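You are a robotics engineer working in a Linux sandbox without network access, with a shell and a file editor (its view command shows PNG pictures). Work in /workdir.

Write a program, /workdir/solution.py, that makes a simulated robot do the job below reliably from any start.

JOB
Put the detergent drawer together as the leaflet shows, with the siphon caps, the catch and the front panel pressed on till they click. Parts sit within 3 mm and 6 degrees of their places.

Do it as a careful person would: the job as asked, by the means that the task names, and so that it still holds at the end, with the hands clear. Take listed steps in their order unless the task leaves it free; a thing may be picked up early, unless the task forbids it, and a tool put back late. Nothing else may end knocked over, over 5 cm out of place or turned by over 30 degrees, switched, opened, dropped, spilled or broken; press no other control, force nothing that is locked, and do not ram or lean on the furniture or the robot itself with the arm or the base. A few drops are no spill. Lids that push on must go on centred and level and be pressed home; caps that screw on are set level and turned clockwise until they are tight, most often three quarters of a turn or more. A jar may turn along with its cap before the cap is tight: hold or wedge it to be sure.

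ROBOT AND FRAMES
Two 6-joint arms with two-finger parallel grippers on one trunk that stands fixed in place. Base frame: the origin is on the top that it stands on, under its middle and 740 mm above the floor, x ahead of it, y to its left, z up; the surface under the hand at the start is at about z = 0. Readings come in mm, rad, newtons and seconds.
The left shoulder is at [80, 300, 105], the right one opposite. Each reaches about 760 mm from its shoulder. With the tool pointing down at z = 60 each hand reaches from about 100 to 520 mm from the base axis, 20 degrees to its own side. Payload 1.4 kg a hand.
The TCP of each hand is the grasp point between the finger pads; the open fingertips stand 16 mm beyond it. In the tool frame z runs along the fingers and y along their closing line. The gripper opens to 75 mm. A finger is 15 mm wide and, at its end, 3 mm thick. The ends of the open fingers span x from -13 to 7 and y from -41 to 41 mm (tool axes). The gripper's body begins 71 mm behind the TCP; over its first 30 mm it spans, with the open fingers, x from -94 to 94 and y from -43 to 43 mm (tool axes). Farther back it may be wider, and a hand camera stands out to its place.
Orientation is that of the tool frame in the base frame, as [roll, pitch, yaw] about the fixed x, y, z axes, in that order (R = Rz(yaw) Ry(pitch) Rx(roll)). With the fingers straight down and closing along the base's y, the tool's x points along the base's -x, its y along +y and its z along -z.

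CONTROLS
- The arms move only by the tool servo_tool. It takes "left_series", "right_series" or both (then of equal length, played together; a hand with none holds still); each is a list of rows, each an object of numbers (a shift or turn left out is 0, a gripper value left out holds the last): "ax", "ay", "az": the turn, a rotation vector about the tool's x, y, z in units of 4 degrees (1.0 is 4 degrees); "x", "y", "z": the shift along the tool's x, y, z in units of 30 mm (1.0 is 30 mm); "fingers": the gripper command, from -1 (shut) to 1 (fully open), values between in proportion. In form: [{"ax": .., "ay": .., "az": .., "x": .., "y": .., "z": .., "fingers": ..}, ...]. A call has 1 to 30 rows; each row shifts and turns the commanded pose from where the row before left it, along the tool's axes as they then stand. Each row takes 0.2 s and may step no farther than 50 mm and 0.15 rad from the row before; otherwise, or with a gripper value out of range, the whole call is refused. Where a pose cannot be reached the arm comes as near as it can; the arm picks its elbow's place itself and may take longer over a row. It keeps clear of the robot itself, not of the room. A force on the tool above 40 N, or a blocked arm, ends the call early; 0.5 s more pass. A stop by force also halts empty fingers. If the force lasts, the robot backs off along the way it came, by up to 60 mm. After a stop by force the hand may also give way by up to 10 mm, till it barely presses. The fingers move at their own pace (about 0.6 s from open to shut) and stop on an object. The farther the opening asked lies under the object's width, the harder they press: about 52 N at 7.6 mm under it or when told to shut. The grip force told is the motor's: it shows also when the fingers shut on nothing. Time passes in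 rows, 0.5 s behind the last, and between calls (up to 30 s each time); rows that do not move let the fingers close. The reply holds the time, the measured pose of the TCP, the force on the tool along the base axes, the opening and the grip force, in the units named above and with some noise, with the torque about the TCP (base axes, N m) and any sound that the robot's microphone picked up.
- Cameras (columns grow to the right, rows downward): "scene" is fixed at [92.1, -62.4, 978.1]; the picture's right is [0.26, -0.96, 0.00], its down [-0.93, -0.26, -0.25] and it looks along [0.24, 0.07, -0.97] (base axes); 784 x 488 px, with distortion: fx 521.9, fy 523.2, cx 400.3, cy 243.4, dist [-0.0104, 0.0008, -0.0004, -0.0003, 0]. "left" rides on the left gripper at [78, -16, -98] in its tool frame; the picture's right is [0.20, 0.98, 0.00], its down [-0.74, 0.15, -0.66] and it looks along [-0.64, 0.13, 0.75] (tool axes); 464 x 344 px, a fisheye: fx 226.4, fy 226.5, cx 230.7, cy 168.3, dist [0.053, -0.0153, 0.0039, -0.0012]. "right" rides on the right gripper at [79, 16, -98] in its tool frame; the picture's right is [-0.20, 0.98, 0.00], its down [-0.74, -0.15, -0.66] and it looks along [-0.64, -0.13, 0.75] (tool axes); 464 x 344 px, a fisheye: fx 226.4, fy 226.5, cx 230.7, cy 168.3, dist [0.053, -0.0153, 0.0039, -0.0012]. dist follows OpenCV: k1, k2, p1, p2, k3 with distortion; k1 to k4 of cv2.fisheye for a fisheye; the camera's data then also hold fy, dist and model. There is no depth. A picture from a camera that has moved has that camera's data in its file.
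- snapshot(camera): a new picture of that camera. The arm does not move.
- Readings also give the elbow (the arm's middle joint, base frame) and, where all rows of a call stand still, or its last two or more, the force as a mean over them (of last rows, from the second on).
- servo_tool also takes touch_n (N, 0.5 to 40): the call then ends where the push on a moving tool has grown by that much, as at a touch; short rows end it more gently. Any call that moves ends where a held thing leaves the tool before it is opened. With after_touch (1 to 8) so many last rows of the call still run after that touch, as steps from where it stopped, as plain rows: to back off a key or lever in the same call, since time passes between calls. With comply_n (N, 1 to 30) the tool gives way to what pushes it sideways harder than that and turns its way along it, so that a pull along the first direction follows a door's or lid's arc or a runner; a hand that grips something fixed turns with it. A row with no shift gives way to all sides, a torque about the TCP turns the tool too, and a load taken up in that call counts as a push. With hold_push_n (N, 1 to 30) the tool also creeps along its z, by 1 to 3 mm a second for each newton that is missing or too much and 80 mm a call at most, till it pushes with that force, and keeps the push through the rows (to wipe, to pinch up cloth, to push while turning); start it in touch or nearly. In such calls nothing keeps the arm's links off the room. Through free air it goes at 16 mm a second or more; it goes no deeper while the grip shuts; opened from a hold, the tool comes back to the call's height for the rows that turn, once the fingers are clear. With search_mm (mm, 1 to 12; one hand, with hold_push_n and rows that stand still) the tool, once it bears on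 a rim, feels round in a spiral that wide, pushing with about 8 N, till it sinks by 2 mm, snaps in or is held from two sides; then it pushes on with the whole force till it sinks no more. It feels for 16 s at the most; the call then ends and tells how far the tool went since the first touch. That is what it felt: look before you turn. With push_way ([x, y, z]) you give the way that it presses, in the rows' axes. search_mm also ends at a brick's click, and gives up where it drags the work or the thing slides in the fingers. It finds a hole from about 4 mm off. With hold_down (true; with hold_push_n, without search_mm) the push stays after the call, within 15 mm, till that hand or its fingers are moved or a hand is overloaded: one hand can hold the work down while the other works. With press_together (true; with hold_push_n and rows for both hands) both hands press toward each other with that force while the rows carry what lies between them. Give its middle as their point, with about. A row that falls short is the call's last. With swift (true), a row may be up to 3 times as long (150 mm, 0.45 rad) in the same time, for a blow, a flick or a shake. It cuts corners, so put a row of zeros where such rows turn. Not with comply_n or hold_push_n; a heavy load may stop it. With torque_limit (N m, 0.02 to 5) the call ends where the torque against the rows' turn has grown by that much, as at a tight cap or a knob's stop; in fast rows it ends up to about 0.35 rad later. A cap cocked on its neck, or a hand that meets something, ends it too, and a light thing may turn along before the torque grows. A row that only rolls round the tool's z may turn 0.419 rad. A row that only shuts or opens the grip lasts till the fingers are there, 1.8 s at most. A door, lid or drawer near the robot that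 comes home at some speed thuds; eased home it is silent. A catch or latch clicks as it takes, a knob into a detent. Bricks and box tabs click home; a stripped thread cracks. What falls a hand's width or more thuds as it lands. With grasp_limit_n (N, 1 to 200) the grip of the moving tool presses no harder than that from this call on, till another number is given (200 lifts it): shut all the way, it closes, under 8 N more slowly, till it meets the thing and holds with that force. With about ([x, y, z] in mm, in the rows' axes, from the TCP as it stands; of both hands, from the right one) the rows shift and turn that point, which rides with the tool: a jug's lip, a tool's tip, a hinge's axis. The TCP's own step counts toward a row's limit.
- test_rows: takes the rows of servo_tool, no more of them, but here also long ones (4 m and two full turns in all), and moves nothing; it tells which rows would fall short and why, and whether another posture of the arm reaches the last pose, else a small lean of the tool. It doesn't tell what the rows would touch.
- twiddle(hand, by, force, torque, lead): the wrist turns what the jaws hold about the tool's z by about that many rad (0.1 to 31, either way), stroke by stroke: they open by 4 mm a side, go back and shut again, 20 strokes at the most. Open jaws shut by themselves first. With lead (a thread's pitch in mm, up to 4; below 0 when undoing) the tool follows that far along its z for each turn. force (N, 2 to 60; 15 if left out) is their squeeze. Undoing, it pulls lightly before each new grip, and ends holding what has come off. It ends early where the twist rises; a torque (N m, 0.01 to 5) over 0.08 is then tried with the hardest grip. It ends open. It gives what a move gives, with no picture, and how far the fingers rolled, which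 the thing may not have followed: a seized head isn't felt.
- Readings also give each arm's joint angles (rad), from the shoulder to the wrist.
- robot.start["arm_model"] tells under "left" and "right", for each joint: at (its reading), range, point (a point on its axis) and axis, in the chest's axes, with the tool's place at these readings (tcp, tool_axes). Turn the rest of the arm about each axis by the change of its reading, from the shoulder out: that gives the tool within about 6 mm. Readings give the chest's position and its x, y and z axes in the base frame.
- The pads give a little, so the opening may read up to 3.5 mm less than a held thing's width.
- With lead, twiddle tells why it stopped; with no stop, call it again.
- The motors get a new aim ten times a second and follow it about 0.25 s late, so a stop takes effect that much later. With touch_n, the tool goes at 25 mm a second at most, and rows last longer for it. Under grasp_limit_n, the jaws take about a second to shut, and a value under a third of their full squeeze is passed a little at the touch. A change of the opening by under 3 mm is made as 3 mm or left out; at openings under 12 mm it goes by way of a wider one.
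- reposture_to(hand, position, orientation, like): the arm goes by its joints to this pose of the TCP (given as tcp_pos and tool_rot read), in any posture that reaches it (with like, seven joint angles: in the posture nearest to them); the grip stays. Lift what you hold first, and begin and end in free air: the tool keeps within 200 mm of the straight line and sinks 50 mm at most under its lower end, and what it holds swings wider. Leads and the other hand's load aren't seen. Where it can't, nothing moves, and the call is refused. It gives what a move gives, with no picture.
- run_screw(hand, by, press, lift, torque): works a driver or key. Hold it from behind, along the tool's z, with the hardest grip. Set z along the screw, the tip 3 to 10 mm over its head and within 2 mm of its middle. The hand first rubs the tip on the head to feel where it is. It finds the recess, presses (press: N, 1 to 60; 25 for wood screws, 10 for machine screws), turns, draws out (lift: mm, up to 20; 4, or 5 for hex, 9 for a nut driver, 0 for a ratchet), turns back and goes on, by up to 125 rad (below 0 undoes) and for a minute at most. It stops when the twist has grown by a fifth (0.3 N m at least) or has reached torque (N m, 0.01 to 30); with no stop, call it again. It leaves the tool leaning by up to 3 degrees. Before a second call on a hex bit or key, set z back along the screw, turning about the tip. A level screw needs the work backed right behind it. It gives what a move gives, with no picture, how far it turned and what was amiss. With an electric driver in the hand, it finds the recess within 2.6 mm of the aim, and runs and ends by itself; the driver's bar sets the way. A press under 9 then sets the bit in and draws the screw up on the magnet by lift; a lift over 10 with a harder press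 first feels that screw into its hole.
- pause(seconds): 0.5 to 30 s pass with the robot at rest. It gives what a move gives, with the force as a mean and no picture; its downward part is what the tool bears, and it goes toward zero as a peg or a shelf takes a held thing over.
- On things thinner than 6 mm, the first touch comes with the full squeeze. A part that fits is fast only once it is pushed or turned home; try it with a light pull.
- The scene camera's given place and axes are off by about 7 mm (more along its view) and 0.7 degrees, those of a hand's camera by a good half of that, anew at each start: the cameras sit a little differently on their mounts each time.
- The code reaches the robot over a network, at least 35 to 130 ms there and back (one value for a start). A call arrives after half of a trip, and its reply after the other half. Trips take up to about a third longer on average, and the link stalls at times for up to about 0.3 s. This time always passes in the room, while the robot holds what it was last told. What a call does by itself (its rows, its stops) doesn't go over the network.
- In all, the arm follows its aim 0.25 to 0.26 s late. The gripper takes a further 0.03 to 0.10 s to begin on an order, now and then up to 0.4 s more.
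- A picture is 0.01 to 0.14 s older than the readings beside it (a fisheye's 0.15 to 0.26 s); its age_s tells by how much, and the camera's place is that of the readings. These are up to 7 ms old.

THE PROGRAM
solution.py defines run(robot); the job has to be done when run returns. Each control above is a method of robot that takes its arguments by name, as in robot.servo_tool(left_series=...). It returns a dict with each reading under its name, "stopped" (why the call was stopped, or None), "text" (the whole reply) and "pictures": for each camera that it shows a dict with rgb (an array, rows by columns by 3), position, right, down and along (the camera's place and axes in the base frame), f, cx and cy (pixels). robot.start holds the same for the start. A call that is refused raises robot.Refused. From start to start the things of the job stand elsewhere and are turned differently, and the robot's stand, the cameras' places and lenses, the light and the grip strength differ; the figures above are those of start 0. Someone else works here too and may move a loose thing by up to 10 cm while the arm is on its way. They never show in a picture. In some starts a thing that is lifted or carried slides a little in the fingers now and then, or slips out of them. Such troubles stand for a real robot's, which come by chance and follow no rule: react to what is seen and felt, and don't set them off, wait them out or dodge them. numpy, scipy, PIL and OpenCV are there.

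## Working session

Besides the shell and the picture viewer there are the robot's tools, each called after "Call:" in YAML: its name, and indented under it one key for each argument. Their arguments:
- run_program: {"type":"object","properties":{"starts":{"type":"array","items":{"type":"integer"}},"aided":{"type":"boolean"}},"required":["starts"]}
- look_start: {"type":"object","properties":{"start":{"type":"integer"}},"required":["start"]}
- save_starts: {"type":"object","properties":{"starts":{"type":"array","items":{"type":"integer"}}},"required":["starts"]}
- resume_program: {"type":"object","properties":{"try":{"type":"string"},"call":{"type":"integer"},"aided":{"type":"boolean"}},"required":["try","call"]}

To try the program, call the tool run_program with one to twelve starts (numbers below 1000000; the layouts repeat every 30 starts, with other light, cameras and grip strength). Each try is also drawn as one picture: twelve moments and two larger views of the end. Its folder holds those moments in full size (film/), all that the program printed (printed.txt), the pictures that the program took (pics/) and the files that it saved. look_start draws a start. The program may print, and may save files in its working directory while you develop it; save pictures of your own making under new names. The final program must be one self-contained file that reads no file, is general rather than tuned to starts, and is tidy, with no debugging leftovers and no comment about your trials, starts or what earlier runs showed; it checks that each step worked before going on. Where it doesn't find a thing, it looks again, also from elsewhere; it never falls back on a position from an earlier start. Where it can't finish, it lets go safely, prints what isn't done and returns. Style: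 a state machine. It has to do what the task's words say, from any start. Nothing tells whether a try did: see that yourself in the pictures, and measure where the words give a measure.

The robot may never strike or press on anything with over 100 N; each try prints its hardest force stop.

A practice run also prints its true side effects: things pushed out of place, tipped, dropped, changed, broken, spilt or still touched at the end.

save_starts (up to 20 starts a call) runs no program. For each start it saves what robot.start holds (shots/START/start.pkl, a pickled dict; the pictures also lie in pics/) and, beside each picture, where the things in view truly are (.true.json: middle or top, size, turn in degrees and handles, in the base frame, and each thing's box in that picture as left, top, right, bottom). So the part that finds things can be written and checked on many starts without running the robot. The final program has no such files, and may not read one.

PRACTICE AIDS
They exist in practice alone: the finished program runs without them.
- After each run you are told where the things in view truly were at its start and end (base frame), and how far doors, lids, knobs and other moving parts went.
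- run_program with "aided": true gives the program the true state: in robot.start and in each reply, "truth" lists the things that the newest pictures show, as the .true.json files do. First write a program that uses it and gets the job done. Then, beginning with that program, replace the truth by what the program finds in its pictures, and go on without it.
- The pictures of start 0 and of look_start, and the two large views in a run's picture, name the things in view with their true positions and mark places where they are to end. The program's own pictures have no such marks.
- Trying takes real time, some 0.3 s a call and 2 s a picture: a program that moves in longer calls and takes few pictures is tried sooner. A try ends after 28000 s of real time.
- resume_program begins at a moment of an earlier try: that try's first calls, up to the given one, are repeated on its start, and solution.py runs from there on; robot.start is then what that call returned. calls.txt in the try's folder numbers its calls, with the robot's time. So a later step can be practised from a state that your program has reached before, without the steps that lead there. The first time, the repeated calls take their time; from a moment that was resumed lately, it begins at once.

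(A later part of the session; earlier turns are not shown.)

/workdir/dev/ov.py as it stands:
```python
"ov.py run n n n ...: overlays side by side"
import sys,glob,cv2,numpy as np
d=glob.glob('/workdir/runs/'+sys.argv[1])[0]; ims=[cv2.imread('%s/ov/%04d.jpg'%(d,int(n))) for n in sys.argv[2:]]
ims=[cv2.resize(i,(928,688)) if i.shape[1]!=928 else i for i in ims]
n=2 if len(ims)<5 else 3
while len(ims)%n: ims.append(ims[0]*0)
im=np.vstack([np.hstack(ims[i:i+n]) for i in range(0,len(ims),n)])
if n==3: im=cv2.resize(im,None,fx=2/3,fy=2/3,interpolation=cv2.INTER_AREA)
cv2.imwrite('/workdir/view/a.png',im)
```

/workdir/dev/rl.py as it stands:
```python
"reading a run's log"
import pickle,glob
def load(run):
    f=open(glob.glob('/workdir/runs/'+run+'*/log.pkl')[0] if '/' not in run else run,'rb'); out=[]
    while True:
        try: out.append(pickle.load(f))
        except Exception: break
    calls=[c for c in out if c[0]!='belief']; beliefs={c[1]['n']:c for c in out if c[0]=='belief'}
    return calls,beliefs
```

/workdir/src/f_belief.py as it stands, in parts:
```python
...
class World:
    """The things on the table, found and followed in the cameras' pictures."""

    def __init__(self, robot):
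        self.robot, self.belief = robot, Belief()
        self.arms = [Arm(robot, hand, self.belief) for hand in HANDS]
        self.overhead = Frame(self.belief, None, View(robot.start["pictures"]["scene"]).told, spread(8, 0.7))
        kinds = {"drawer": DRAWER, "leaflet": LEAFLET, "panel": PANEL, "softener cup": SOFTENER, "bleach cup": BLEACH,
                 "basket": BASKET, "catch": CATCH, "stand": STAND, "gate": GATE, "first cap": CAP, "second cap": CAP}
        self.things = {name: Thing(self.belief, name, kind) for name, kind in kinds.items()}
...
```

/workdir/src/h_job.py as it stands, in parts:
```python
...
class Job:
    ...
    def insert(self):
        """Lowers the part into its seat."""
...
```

View /workdir/view/a.png

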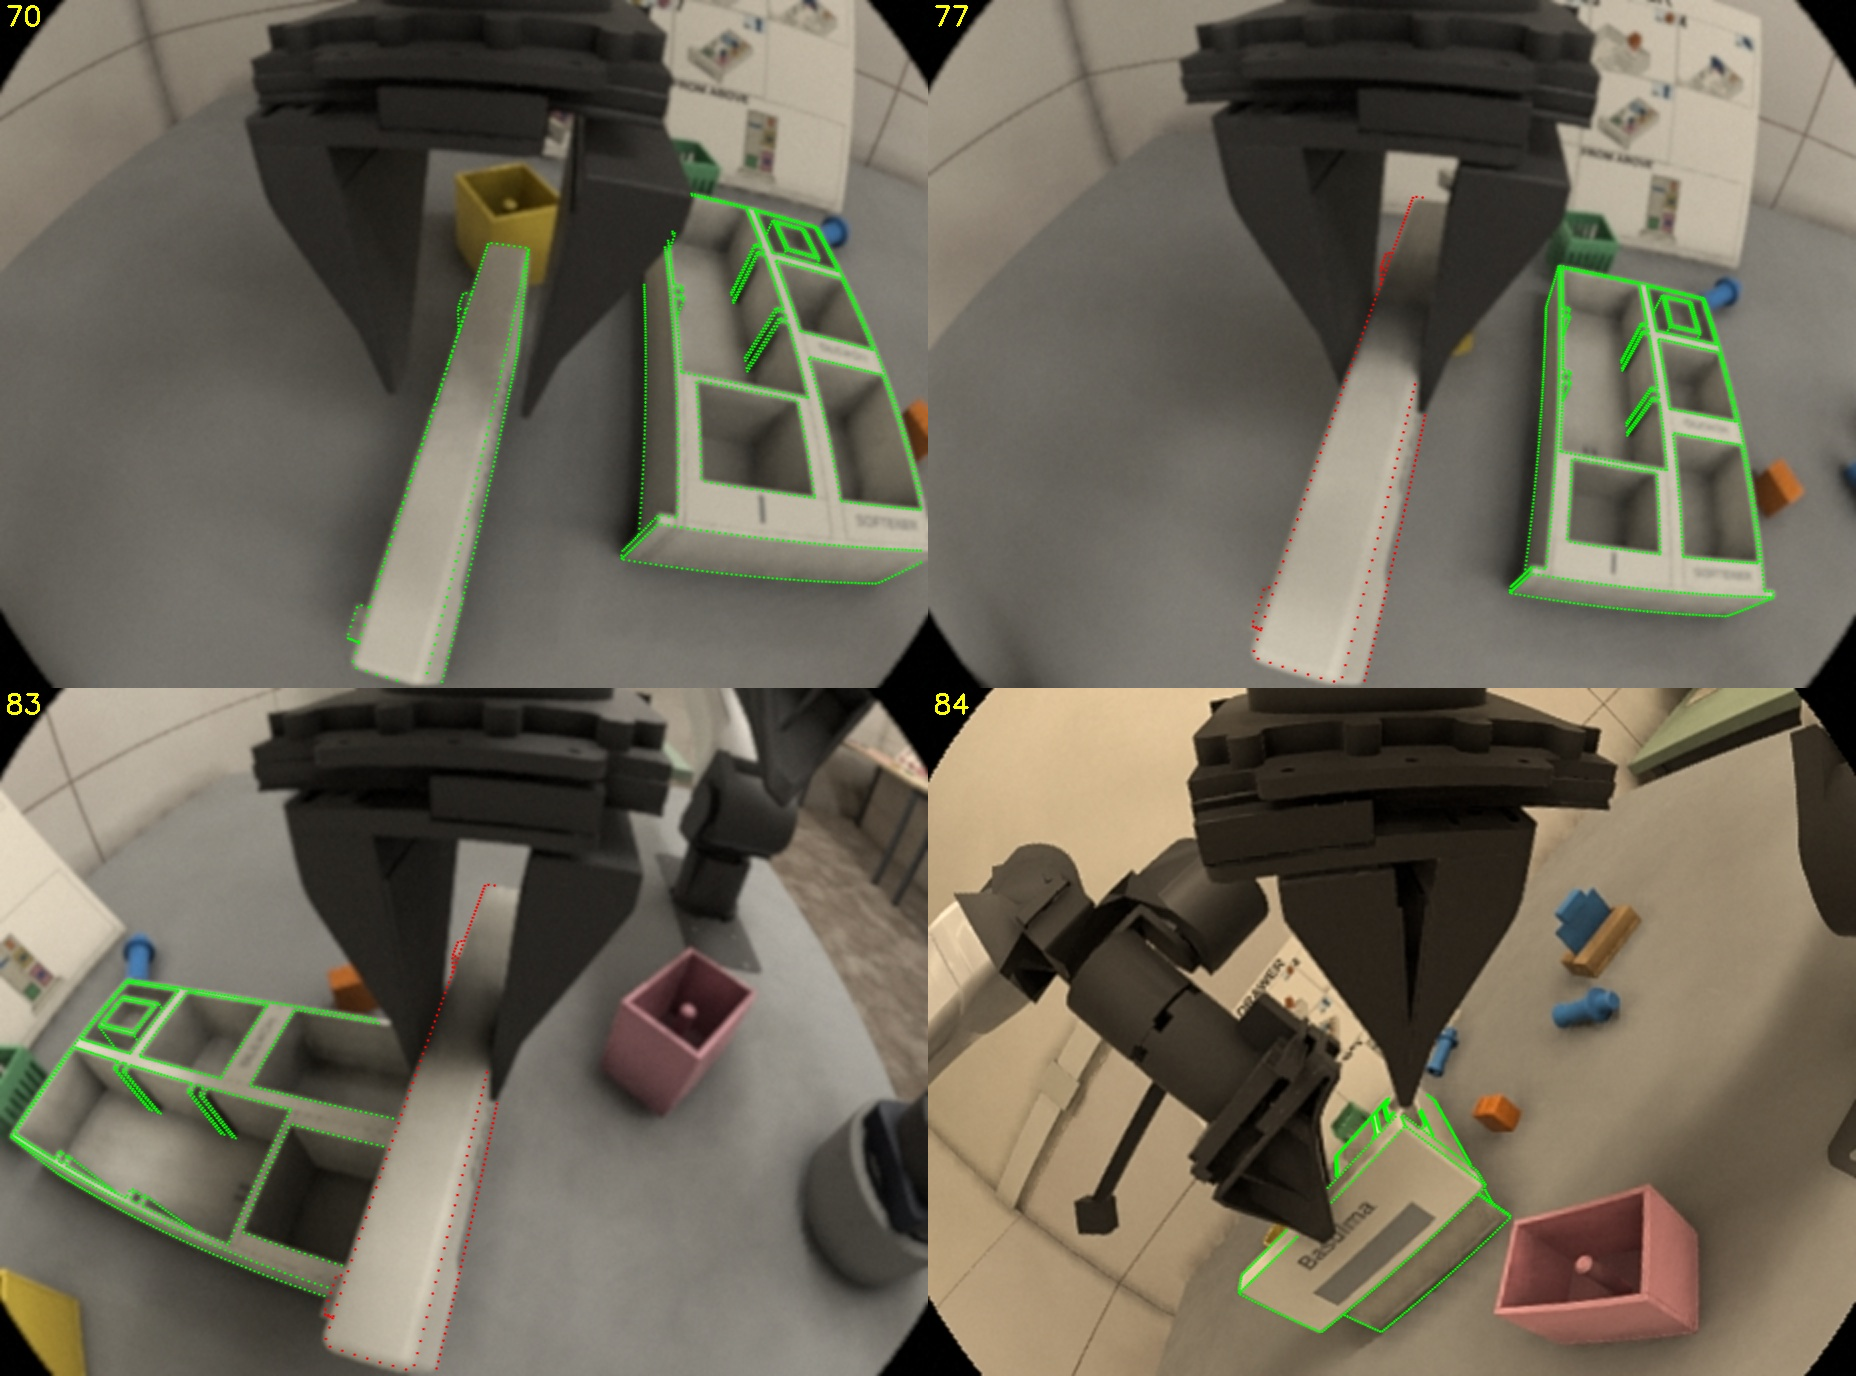

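```bash
cd /workdir && cat > dev/crop.py <<'E'
"crop.py run zoom n:x0,y0,x1,y1 ...: enlarged raw crops, in the coordinates of the overlays"
import sys,cv2,numpy as np
sys.path.insert(0,'/workdir/dev')
from rl import load
C,B=load(sys.argv[1]); z=float(sys.argv[2]); ims=[]
for a in sys.argv[3:]:
    n,_,b=a.partition(':'); p=list(C[int(n)][2]['pictures'].values())[0]; im=p['rgb'][:,:,::-1]
    if p['model']=='fisheye': im=im[::-1,::-1]
    if b: x0,y0,x1,y1=[int(v)//2 for v in b.split(',')]; im=im[y0:y1,x0:x1]
    im=cv2.resize(im,None,fx=z,fy=z,interpolation=cv2.INTER_CUBIC); cv2.putText(im,n,(5,22),0,.8,(0,255,255),2); ims.append(im)
rows=[[]]
for im in ims:
    if sum(i.shape[1] for i in rows[-1])+im.shape[1]>1900 and rows[-1]: rows.append([])
    rows[-1].append(im)
R=[np.hstack([np.pad(i,((0,max(j.shape[0] for j in r)-i.shape[0]),(0,0),(0,0))) for i in r]) for r in rows]
cv2.imwrite('/workdir/view/a.png',np.vstack([np.pad(r,((0,0),(0,max(j.shape[1] for j in R)-r.shape[1]),(0,0))) for r in R]))
E
grep -E "look (left|right).*panel" runs/012_start23/trace.txt | cut -c1-150 | head -14; grep -E "look (left|right).*panel" runs/012_start1/trace.txt | cut -c1-150 | head -24; grep -E "look (left|right).*panel" runs/012_start1/trace.txt | cut -c1-150 | tail -12
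```

```text
[4 12s]   look left drawer:0.91/100%/x3 bleach:0.87/100%/x3 stand:0.89/79%/x0 first:0.67/94%/x0 gate:0.68/76%/x2 second:0.70/100%/x3 leaflet:0.96/38%/
[5 12s]   look right drawer:0.89/100%/x2 stand:0.87/34%/x1 gate:0.79/25%/x2 softener:0.88/100%/x2 second:0.77/100%/x3 first:0.80/89%/x4 bleach:0.77/10
[7 28s]   look left drawer:0.96/89%/x2 panel:0.98/100%/x3 basket:0.87/100%/x5 softener:0.90/95%/x3 second:0.71/100%/x6 leaflet:0.90/63%/x24 catch:0.79
[14 43s]   look left drawer:0.76/75%/x3 panel:0.59/74%/x63 bleach:0.84/100%/x67 leaflet:0.71/35%/x39  | unknown:
[17 47s]   look left drawer:0.76/36%/x13 panel:0.58/76%/x14  | unknown:
[19 50s]   look left drawer:0.76/37%/x2 panel:0.51/73%/x4  | unknown:
[21 52s]   look left drawer:0.70/33%/x4 panel:MISS(0.26) | unknown:
[24 58s]   look left drawer:0.90/26%/x4 panel:MISS(0.34) | unknown:
[26 62s]   look left drawer:0.96/78%/x20 panel:0.62/57%/x7 first:0.76/93%/x7 leaflet:0.93/46%/x20  | unknown:
[30 69s]   look left drawer:0.93/77%/x12 panel:0.59/56%/x1  | unknown:
[31 69s]   look right drawer:0.52/33%/x9 panel:0.69/92%/x35  | unknown:
[33 72s]   look left drawer:0.94/76%/x1 panel:0.59/59%/x303  | unknown:
[34 72s]   look right drawer:0.52/35%/x5 panel:0.82/93%/x186  | unknown:
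[36 75s]   look left drawer:0.90/77%/x1 panel:0.58/57%/x151  | unknown:
[4 12s]   look left drawer:0.66/100%/x6 panel:0.76/56%/x11 bleach:0.72/100%/x2 softener:0.66/100%/x2 basket:0.61/100%/x2 stand:0.75/87%/x2 second:0.55
[5 12s]   look right drawer:0.85/99%/x3 panel:0.67/100%/x4 stand:0.89/38%/x1 gate:0.70/37%/x1 softener:0.89/100%/x1 first:0.75/93%/x3 second:0.74/95%/
[7 26s]   look left drawer:0.74/90%/x6 panel:0.69/100%/x1 basket:0.66/88%/x3 second:0.63/100%/x0 catch:0.71/100%/x4 leaflet:0.87/61%/x12  | unknown:
[10 34s]   look right drawer:0.87/95%/x1 panel:0.95/22%/x3 softener:0.80/100%/x5 bleach:0.82/100%/x2 basket:0.74/88%/x5 first:0.67/86%/x2 second:0.67/
[14 42s]   look left drawer:0.51/24%/x6 panel:0.82/99%/x6 bleach:0.71/73%/x5  | unknown:
[17 47s]   look left panel:0.79/96%/x9  | unknown:
[19 49s]   look left panel:0.79/95%/x2  | unknown:
[21 51s]   look left panel:0.74/94%/x1  | unknown:
[24 55s]   look left drawer:0.70/33%/x3 panel:0.69/87%/x2  | unknown:
[26 59s]   look left panel:0.69/87%/x0 bleach:0.79/28%/x4  | unknown:
[29 63s]   look left panel:0.75/87%/x1  | unknown:
[31 66s]   look left panel:0.75/87%/x0  | unknown:
[35 71s]   look left panel:0.81/99%/x9  | unknown:
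[37 74s]   look left drawer:0.88/52%/x5 panel:0.85/74%/x11 bleach:0.82/65%/x5  | unknown:
[40 79s]   look left drawer:0.91/33%/x6 panel:0.83/71%/x10  | unknown:
[42 81s]   look left drawer:0.92/33%/x2 panel:0.83/69%/x8  | unknown:
[44 83s]   look left drawer:0.91/23%/x2 panel:0.83/73%/x10  | unknown:
[48 88s]   look left drawer:0.86/75%/x5 panel:0.76/72%/x6  | unknown:
[65 116s]   look left drawer:0.46/64%/x4 panel:0.64/100%/x7  | unknown:
[67 120s]   look left drawer:0.82/67%/x2 panel:0.65/91%/x18 bleach:0.76/89%/x1  | unknown:
[70 124s]   look left drawer:0.78/89%/x13 panel:0.64/91%/x10  | unknown:
[72 126s]   look left drawer:0.78/89%/x1 panel:0.65/91%/x2  | unknown:
[74 129s]   look left drawer:0.77/82%/x0 panel:0.53/90%/x2  | unknown:
[77 133s]   look left drawer:0.78/100%/x1 panel:MISS(0.27) | unknown:
[184 270s]   look right panel:0.65/88%/x19  | unknown:
[190 280s]   look left drawer:0.80/83%/x0 panel:MISS(0.27) | unknown:
[191 280s]   look right drawer:0.63/40%/x11 panel:0.70/93%/x7  | unknown:
[193 284s]   look left drawer:0.81/82%/x1 panel:MISS(0.24) | unknown:
[194 284s]   look right drawer:0.62/42%/x13 panel:0.73/93%/x2  | unknown:
[197 288s]   look left drawer:0.80/80%/x1 panel:MISS(0.24) | unknown:
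[200 292s]   look left drawer:0.78/81%/x4 panel:MISS(0.26) | unknown:
[201 292s]   look right drawer:0.93/30%/x4 panel:MISS(0.35) | unknown:
[204 301s]   look right drawer:0.86/66%/x7 first:0.72/99%/x23 catch:0.72/100%/x17 panel:MISS(0.07) | unknown:
[318 475s]   look left basket:0.55/86%/x1 leaflet:MISS(0.09) drawer:MISS(0.11) gate:MISS(0.08) panel:MISS(0.29) | unknown:
[341 515s]   look left drawer:0.80/21%/x1 basket:0.59/75%/x2 bleach:0.70/65%/x1 leaflet:0.92/21%/x7 panel:MISS(0.23) | unknown:
[469 707s]   look right drawer:0.81/61%/x12 first:0.58/42%/x19 softener:0.90/78%/x4 bleach:0.80/27%/x1 gate:0.60/64%/x6 basket:0.92/65%/x1 second:0.74
```

```bash
cd /workdir && python3 dev/ov.py 012_start1 14 19 26 37 44 48 51 57 65
```

```text
[ WARN:0@0.033] global loadsave.cpp:275 findDecoder imread_('/workdir/runs/012_start1/ov/0051.jpg'): can't open/read file: check file path/integrity
Traceback (most recent call last):
  File "/workdir/dev/ov.py", line 4, in <module>
    ims=[cv2.resize(i,(928,688)) if i.shape[1]!=928 else i for i in ims]
                                    ^^^^^^^
AttributeError: 'NoneType' object has no attribute 'shape'
```

View /workdir/view/a.png

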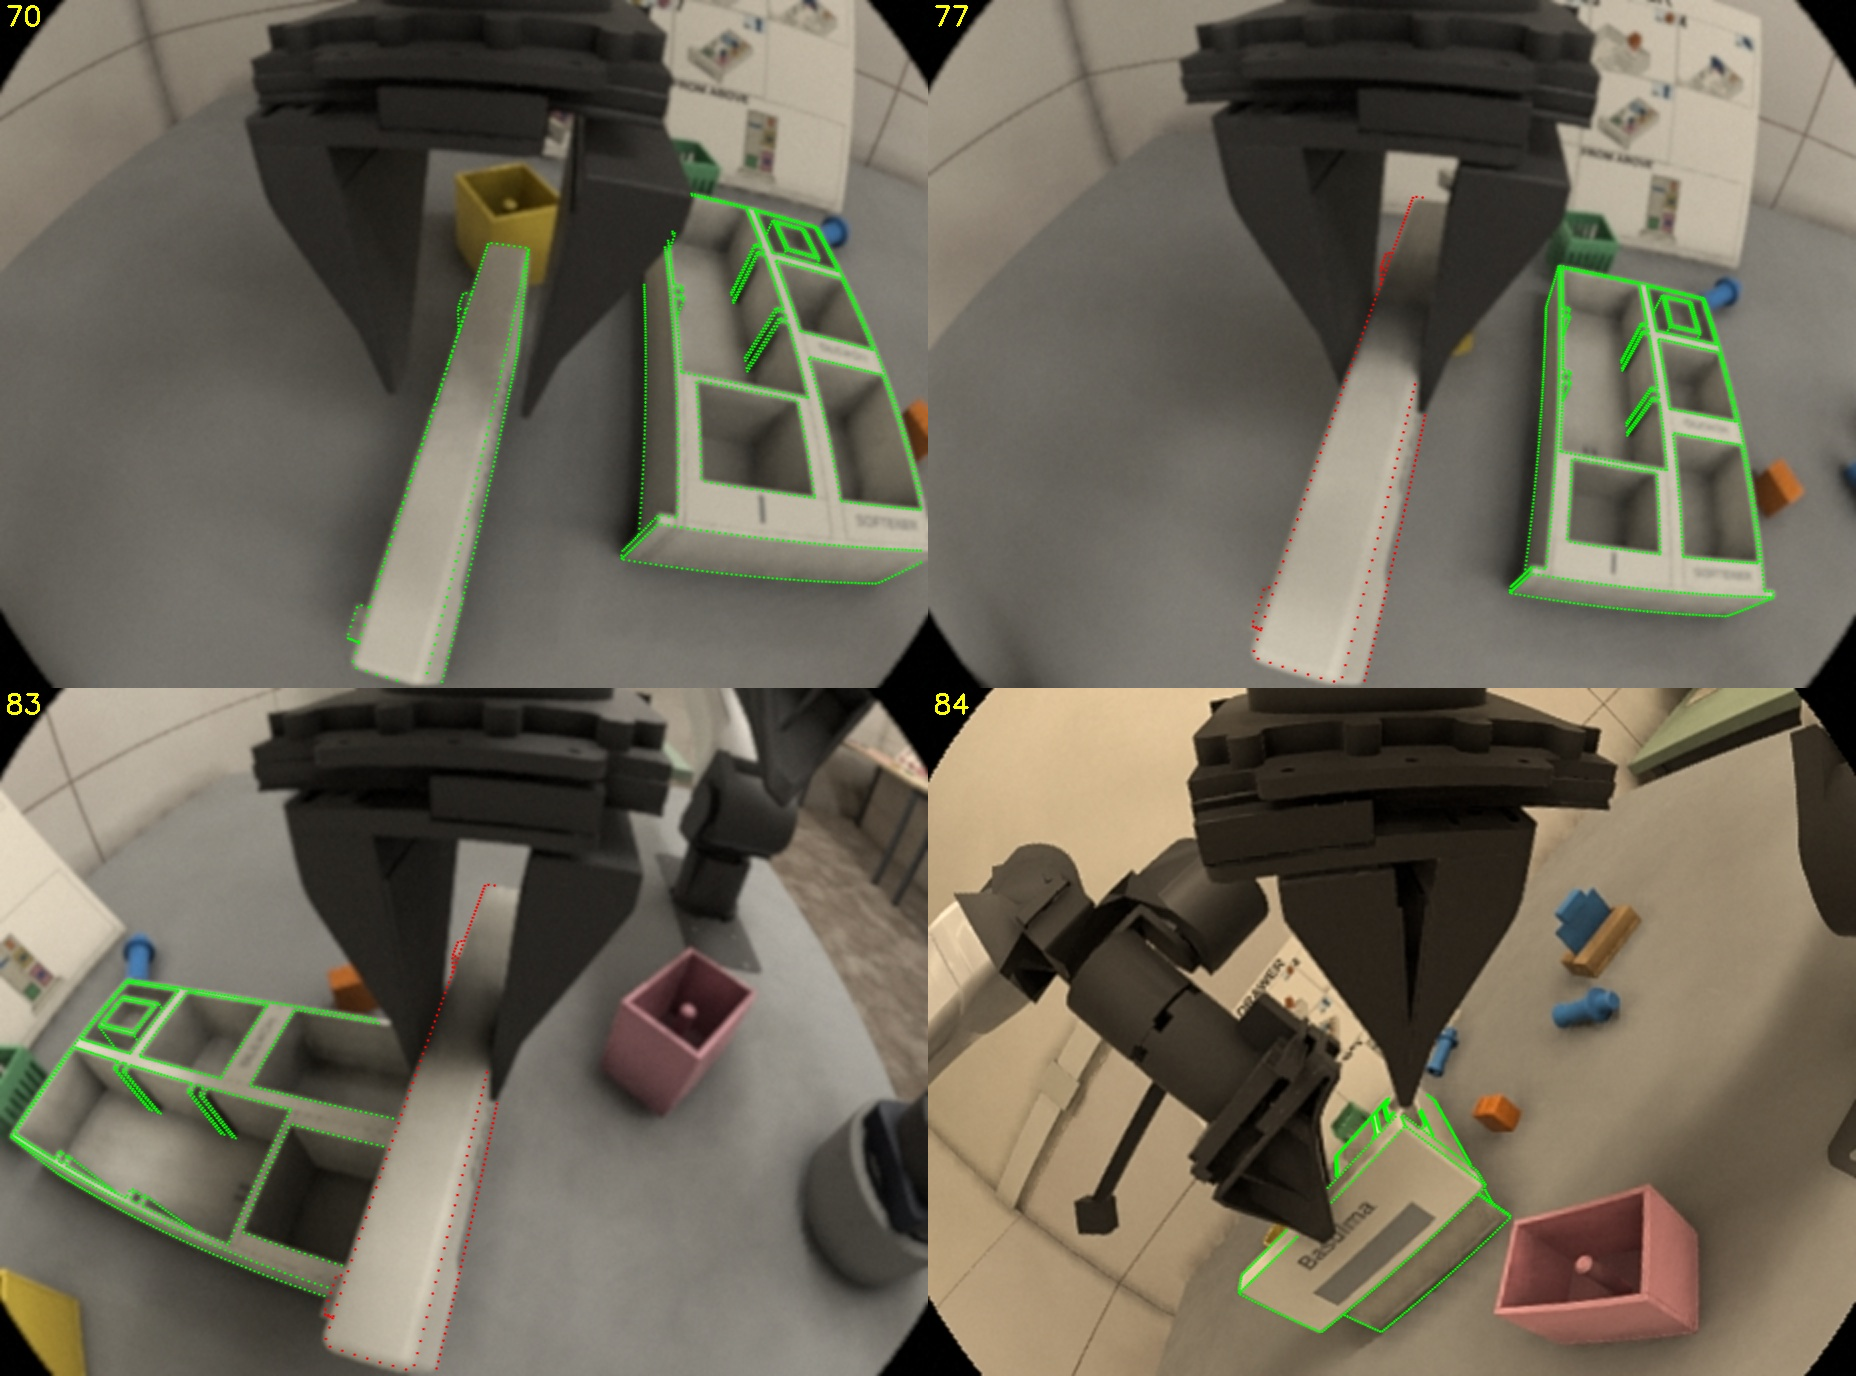

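```bash
cd /workdir && ls runs/012_start1/ov | head -40 | tr '\n' ' ' && python3 dev/ov.py 012_start1 14 19 37 44 48 65
```

```text
0003.jpg 0004.jpg 0005.jpg 0007.jpg 0010.jpg 0012.jpg 0014.jpg 0017.jpg 0019.jpg 0021.jpg 0024.jpg 0026.jpg 0029.jpg 0031.jpg 0035.jpg 0037.jpg 0040.jpg 0042.jpg 0044.jpg 0048.jpg 0050.jpg 0053.jpg 0055.jpg 0057.jpg 0059.jpg 0061.jpg 0065.jpg 0067.jpg 0070.jpg 0072.jpg 0074.jpg 0077.jpg 0079.jpg 0083.jpg 0084.jpg 0086.jpg 0087.jpg 0089.jpg 0090.jpg 0092.jpg 
```

View /workdir/view/a.png

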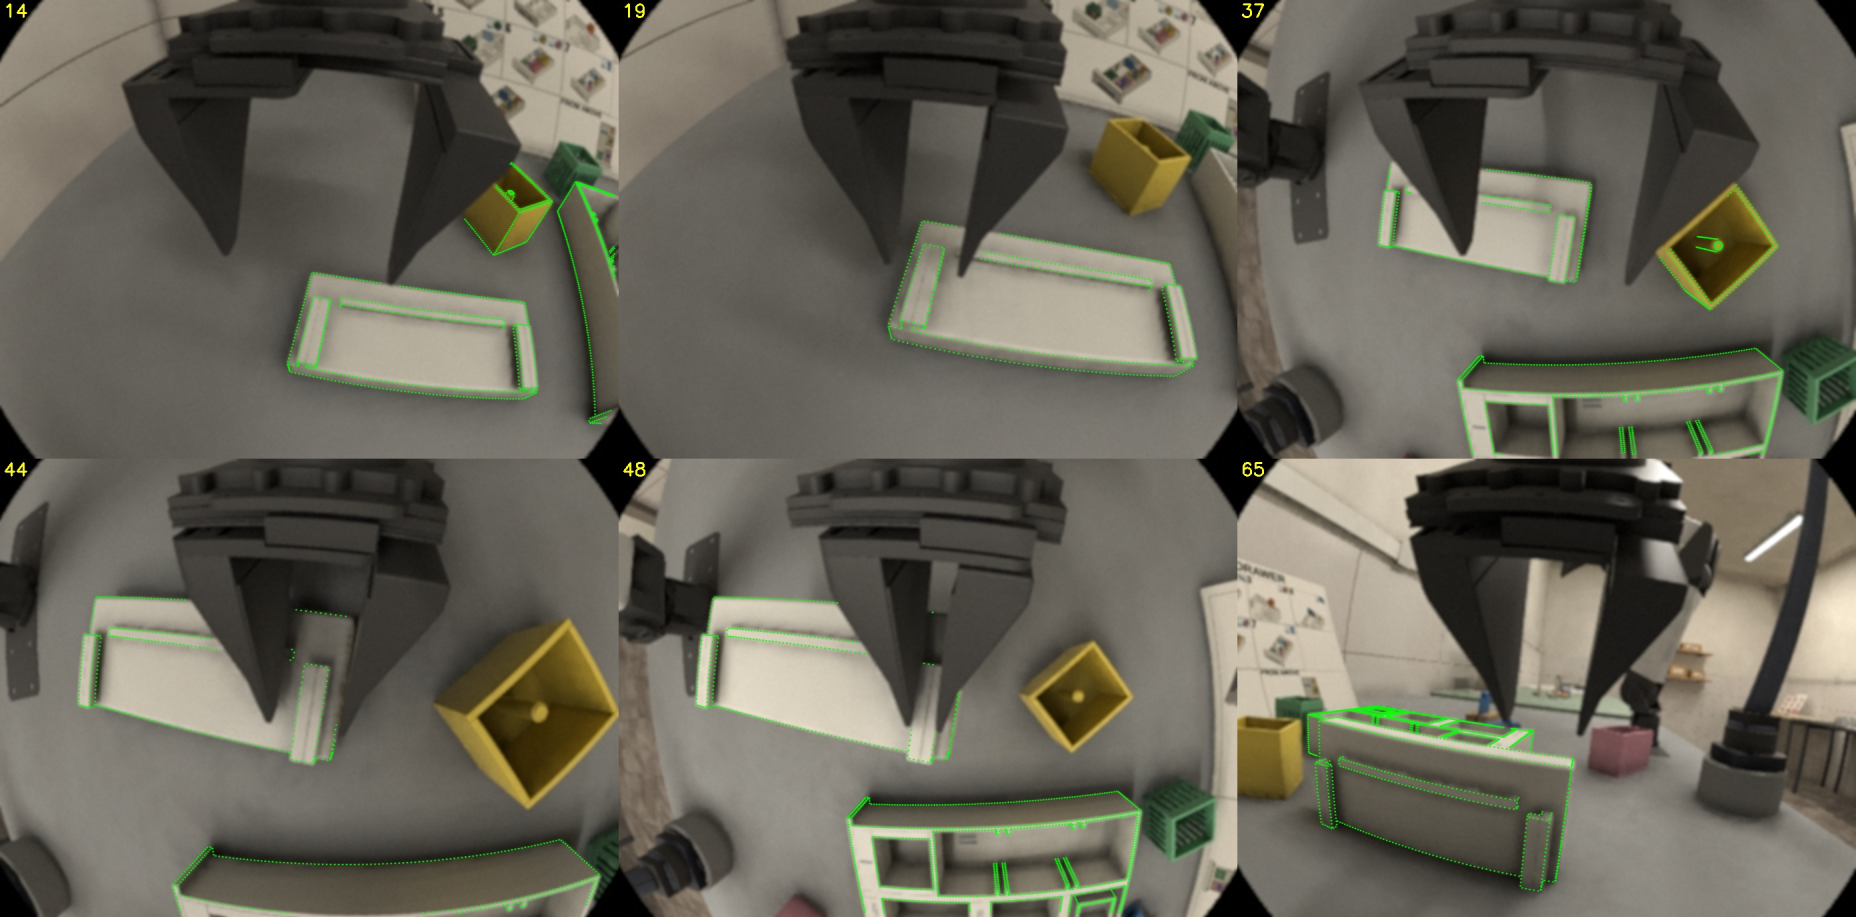

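```bash
cd /workdir && python3 dev/crop.py 012_start1 5 77:300,400,520,688 84:290,390,600,660 44:380,200,580,480 65:80,350,540,660 74:300,180,560,688
```

```text
(no output)
```

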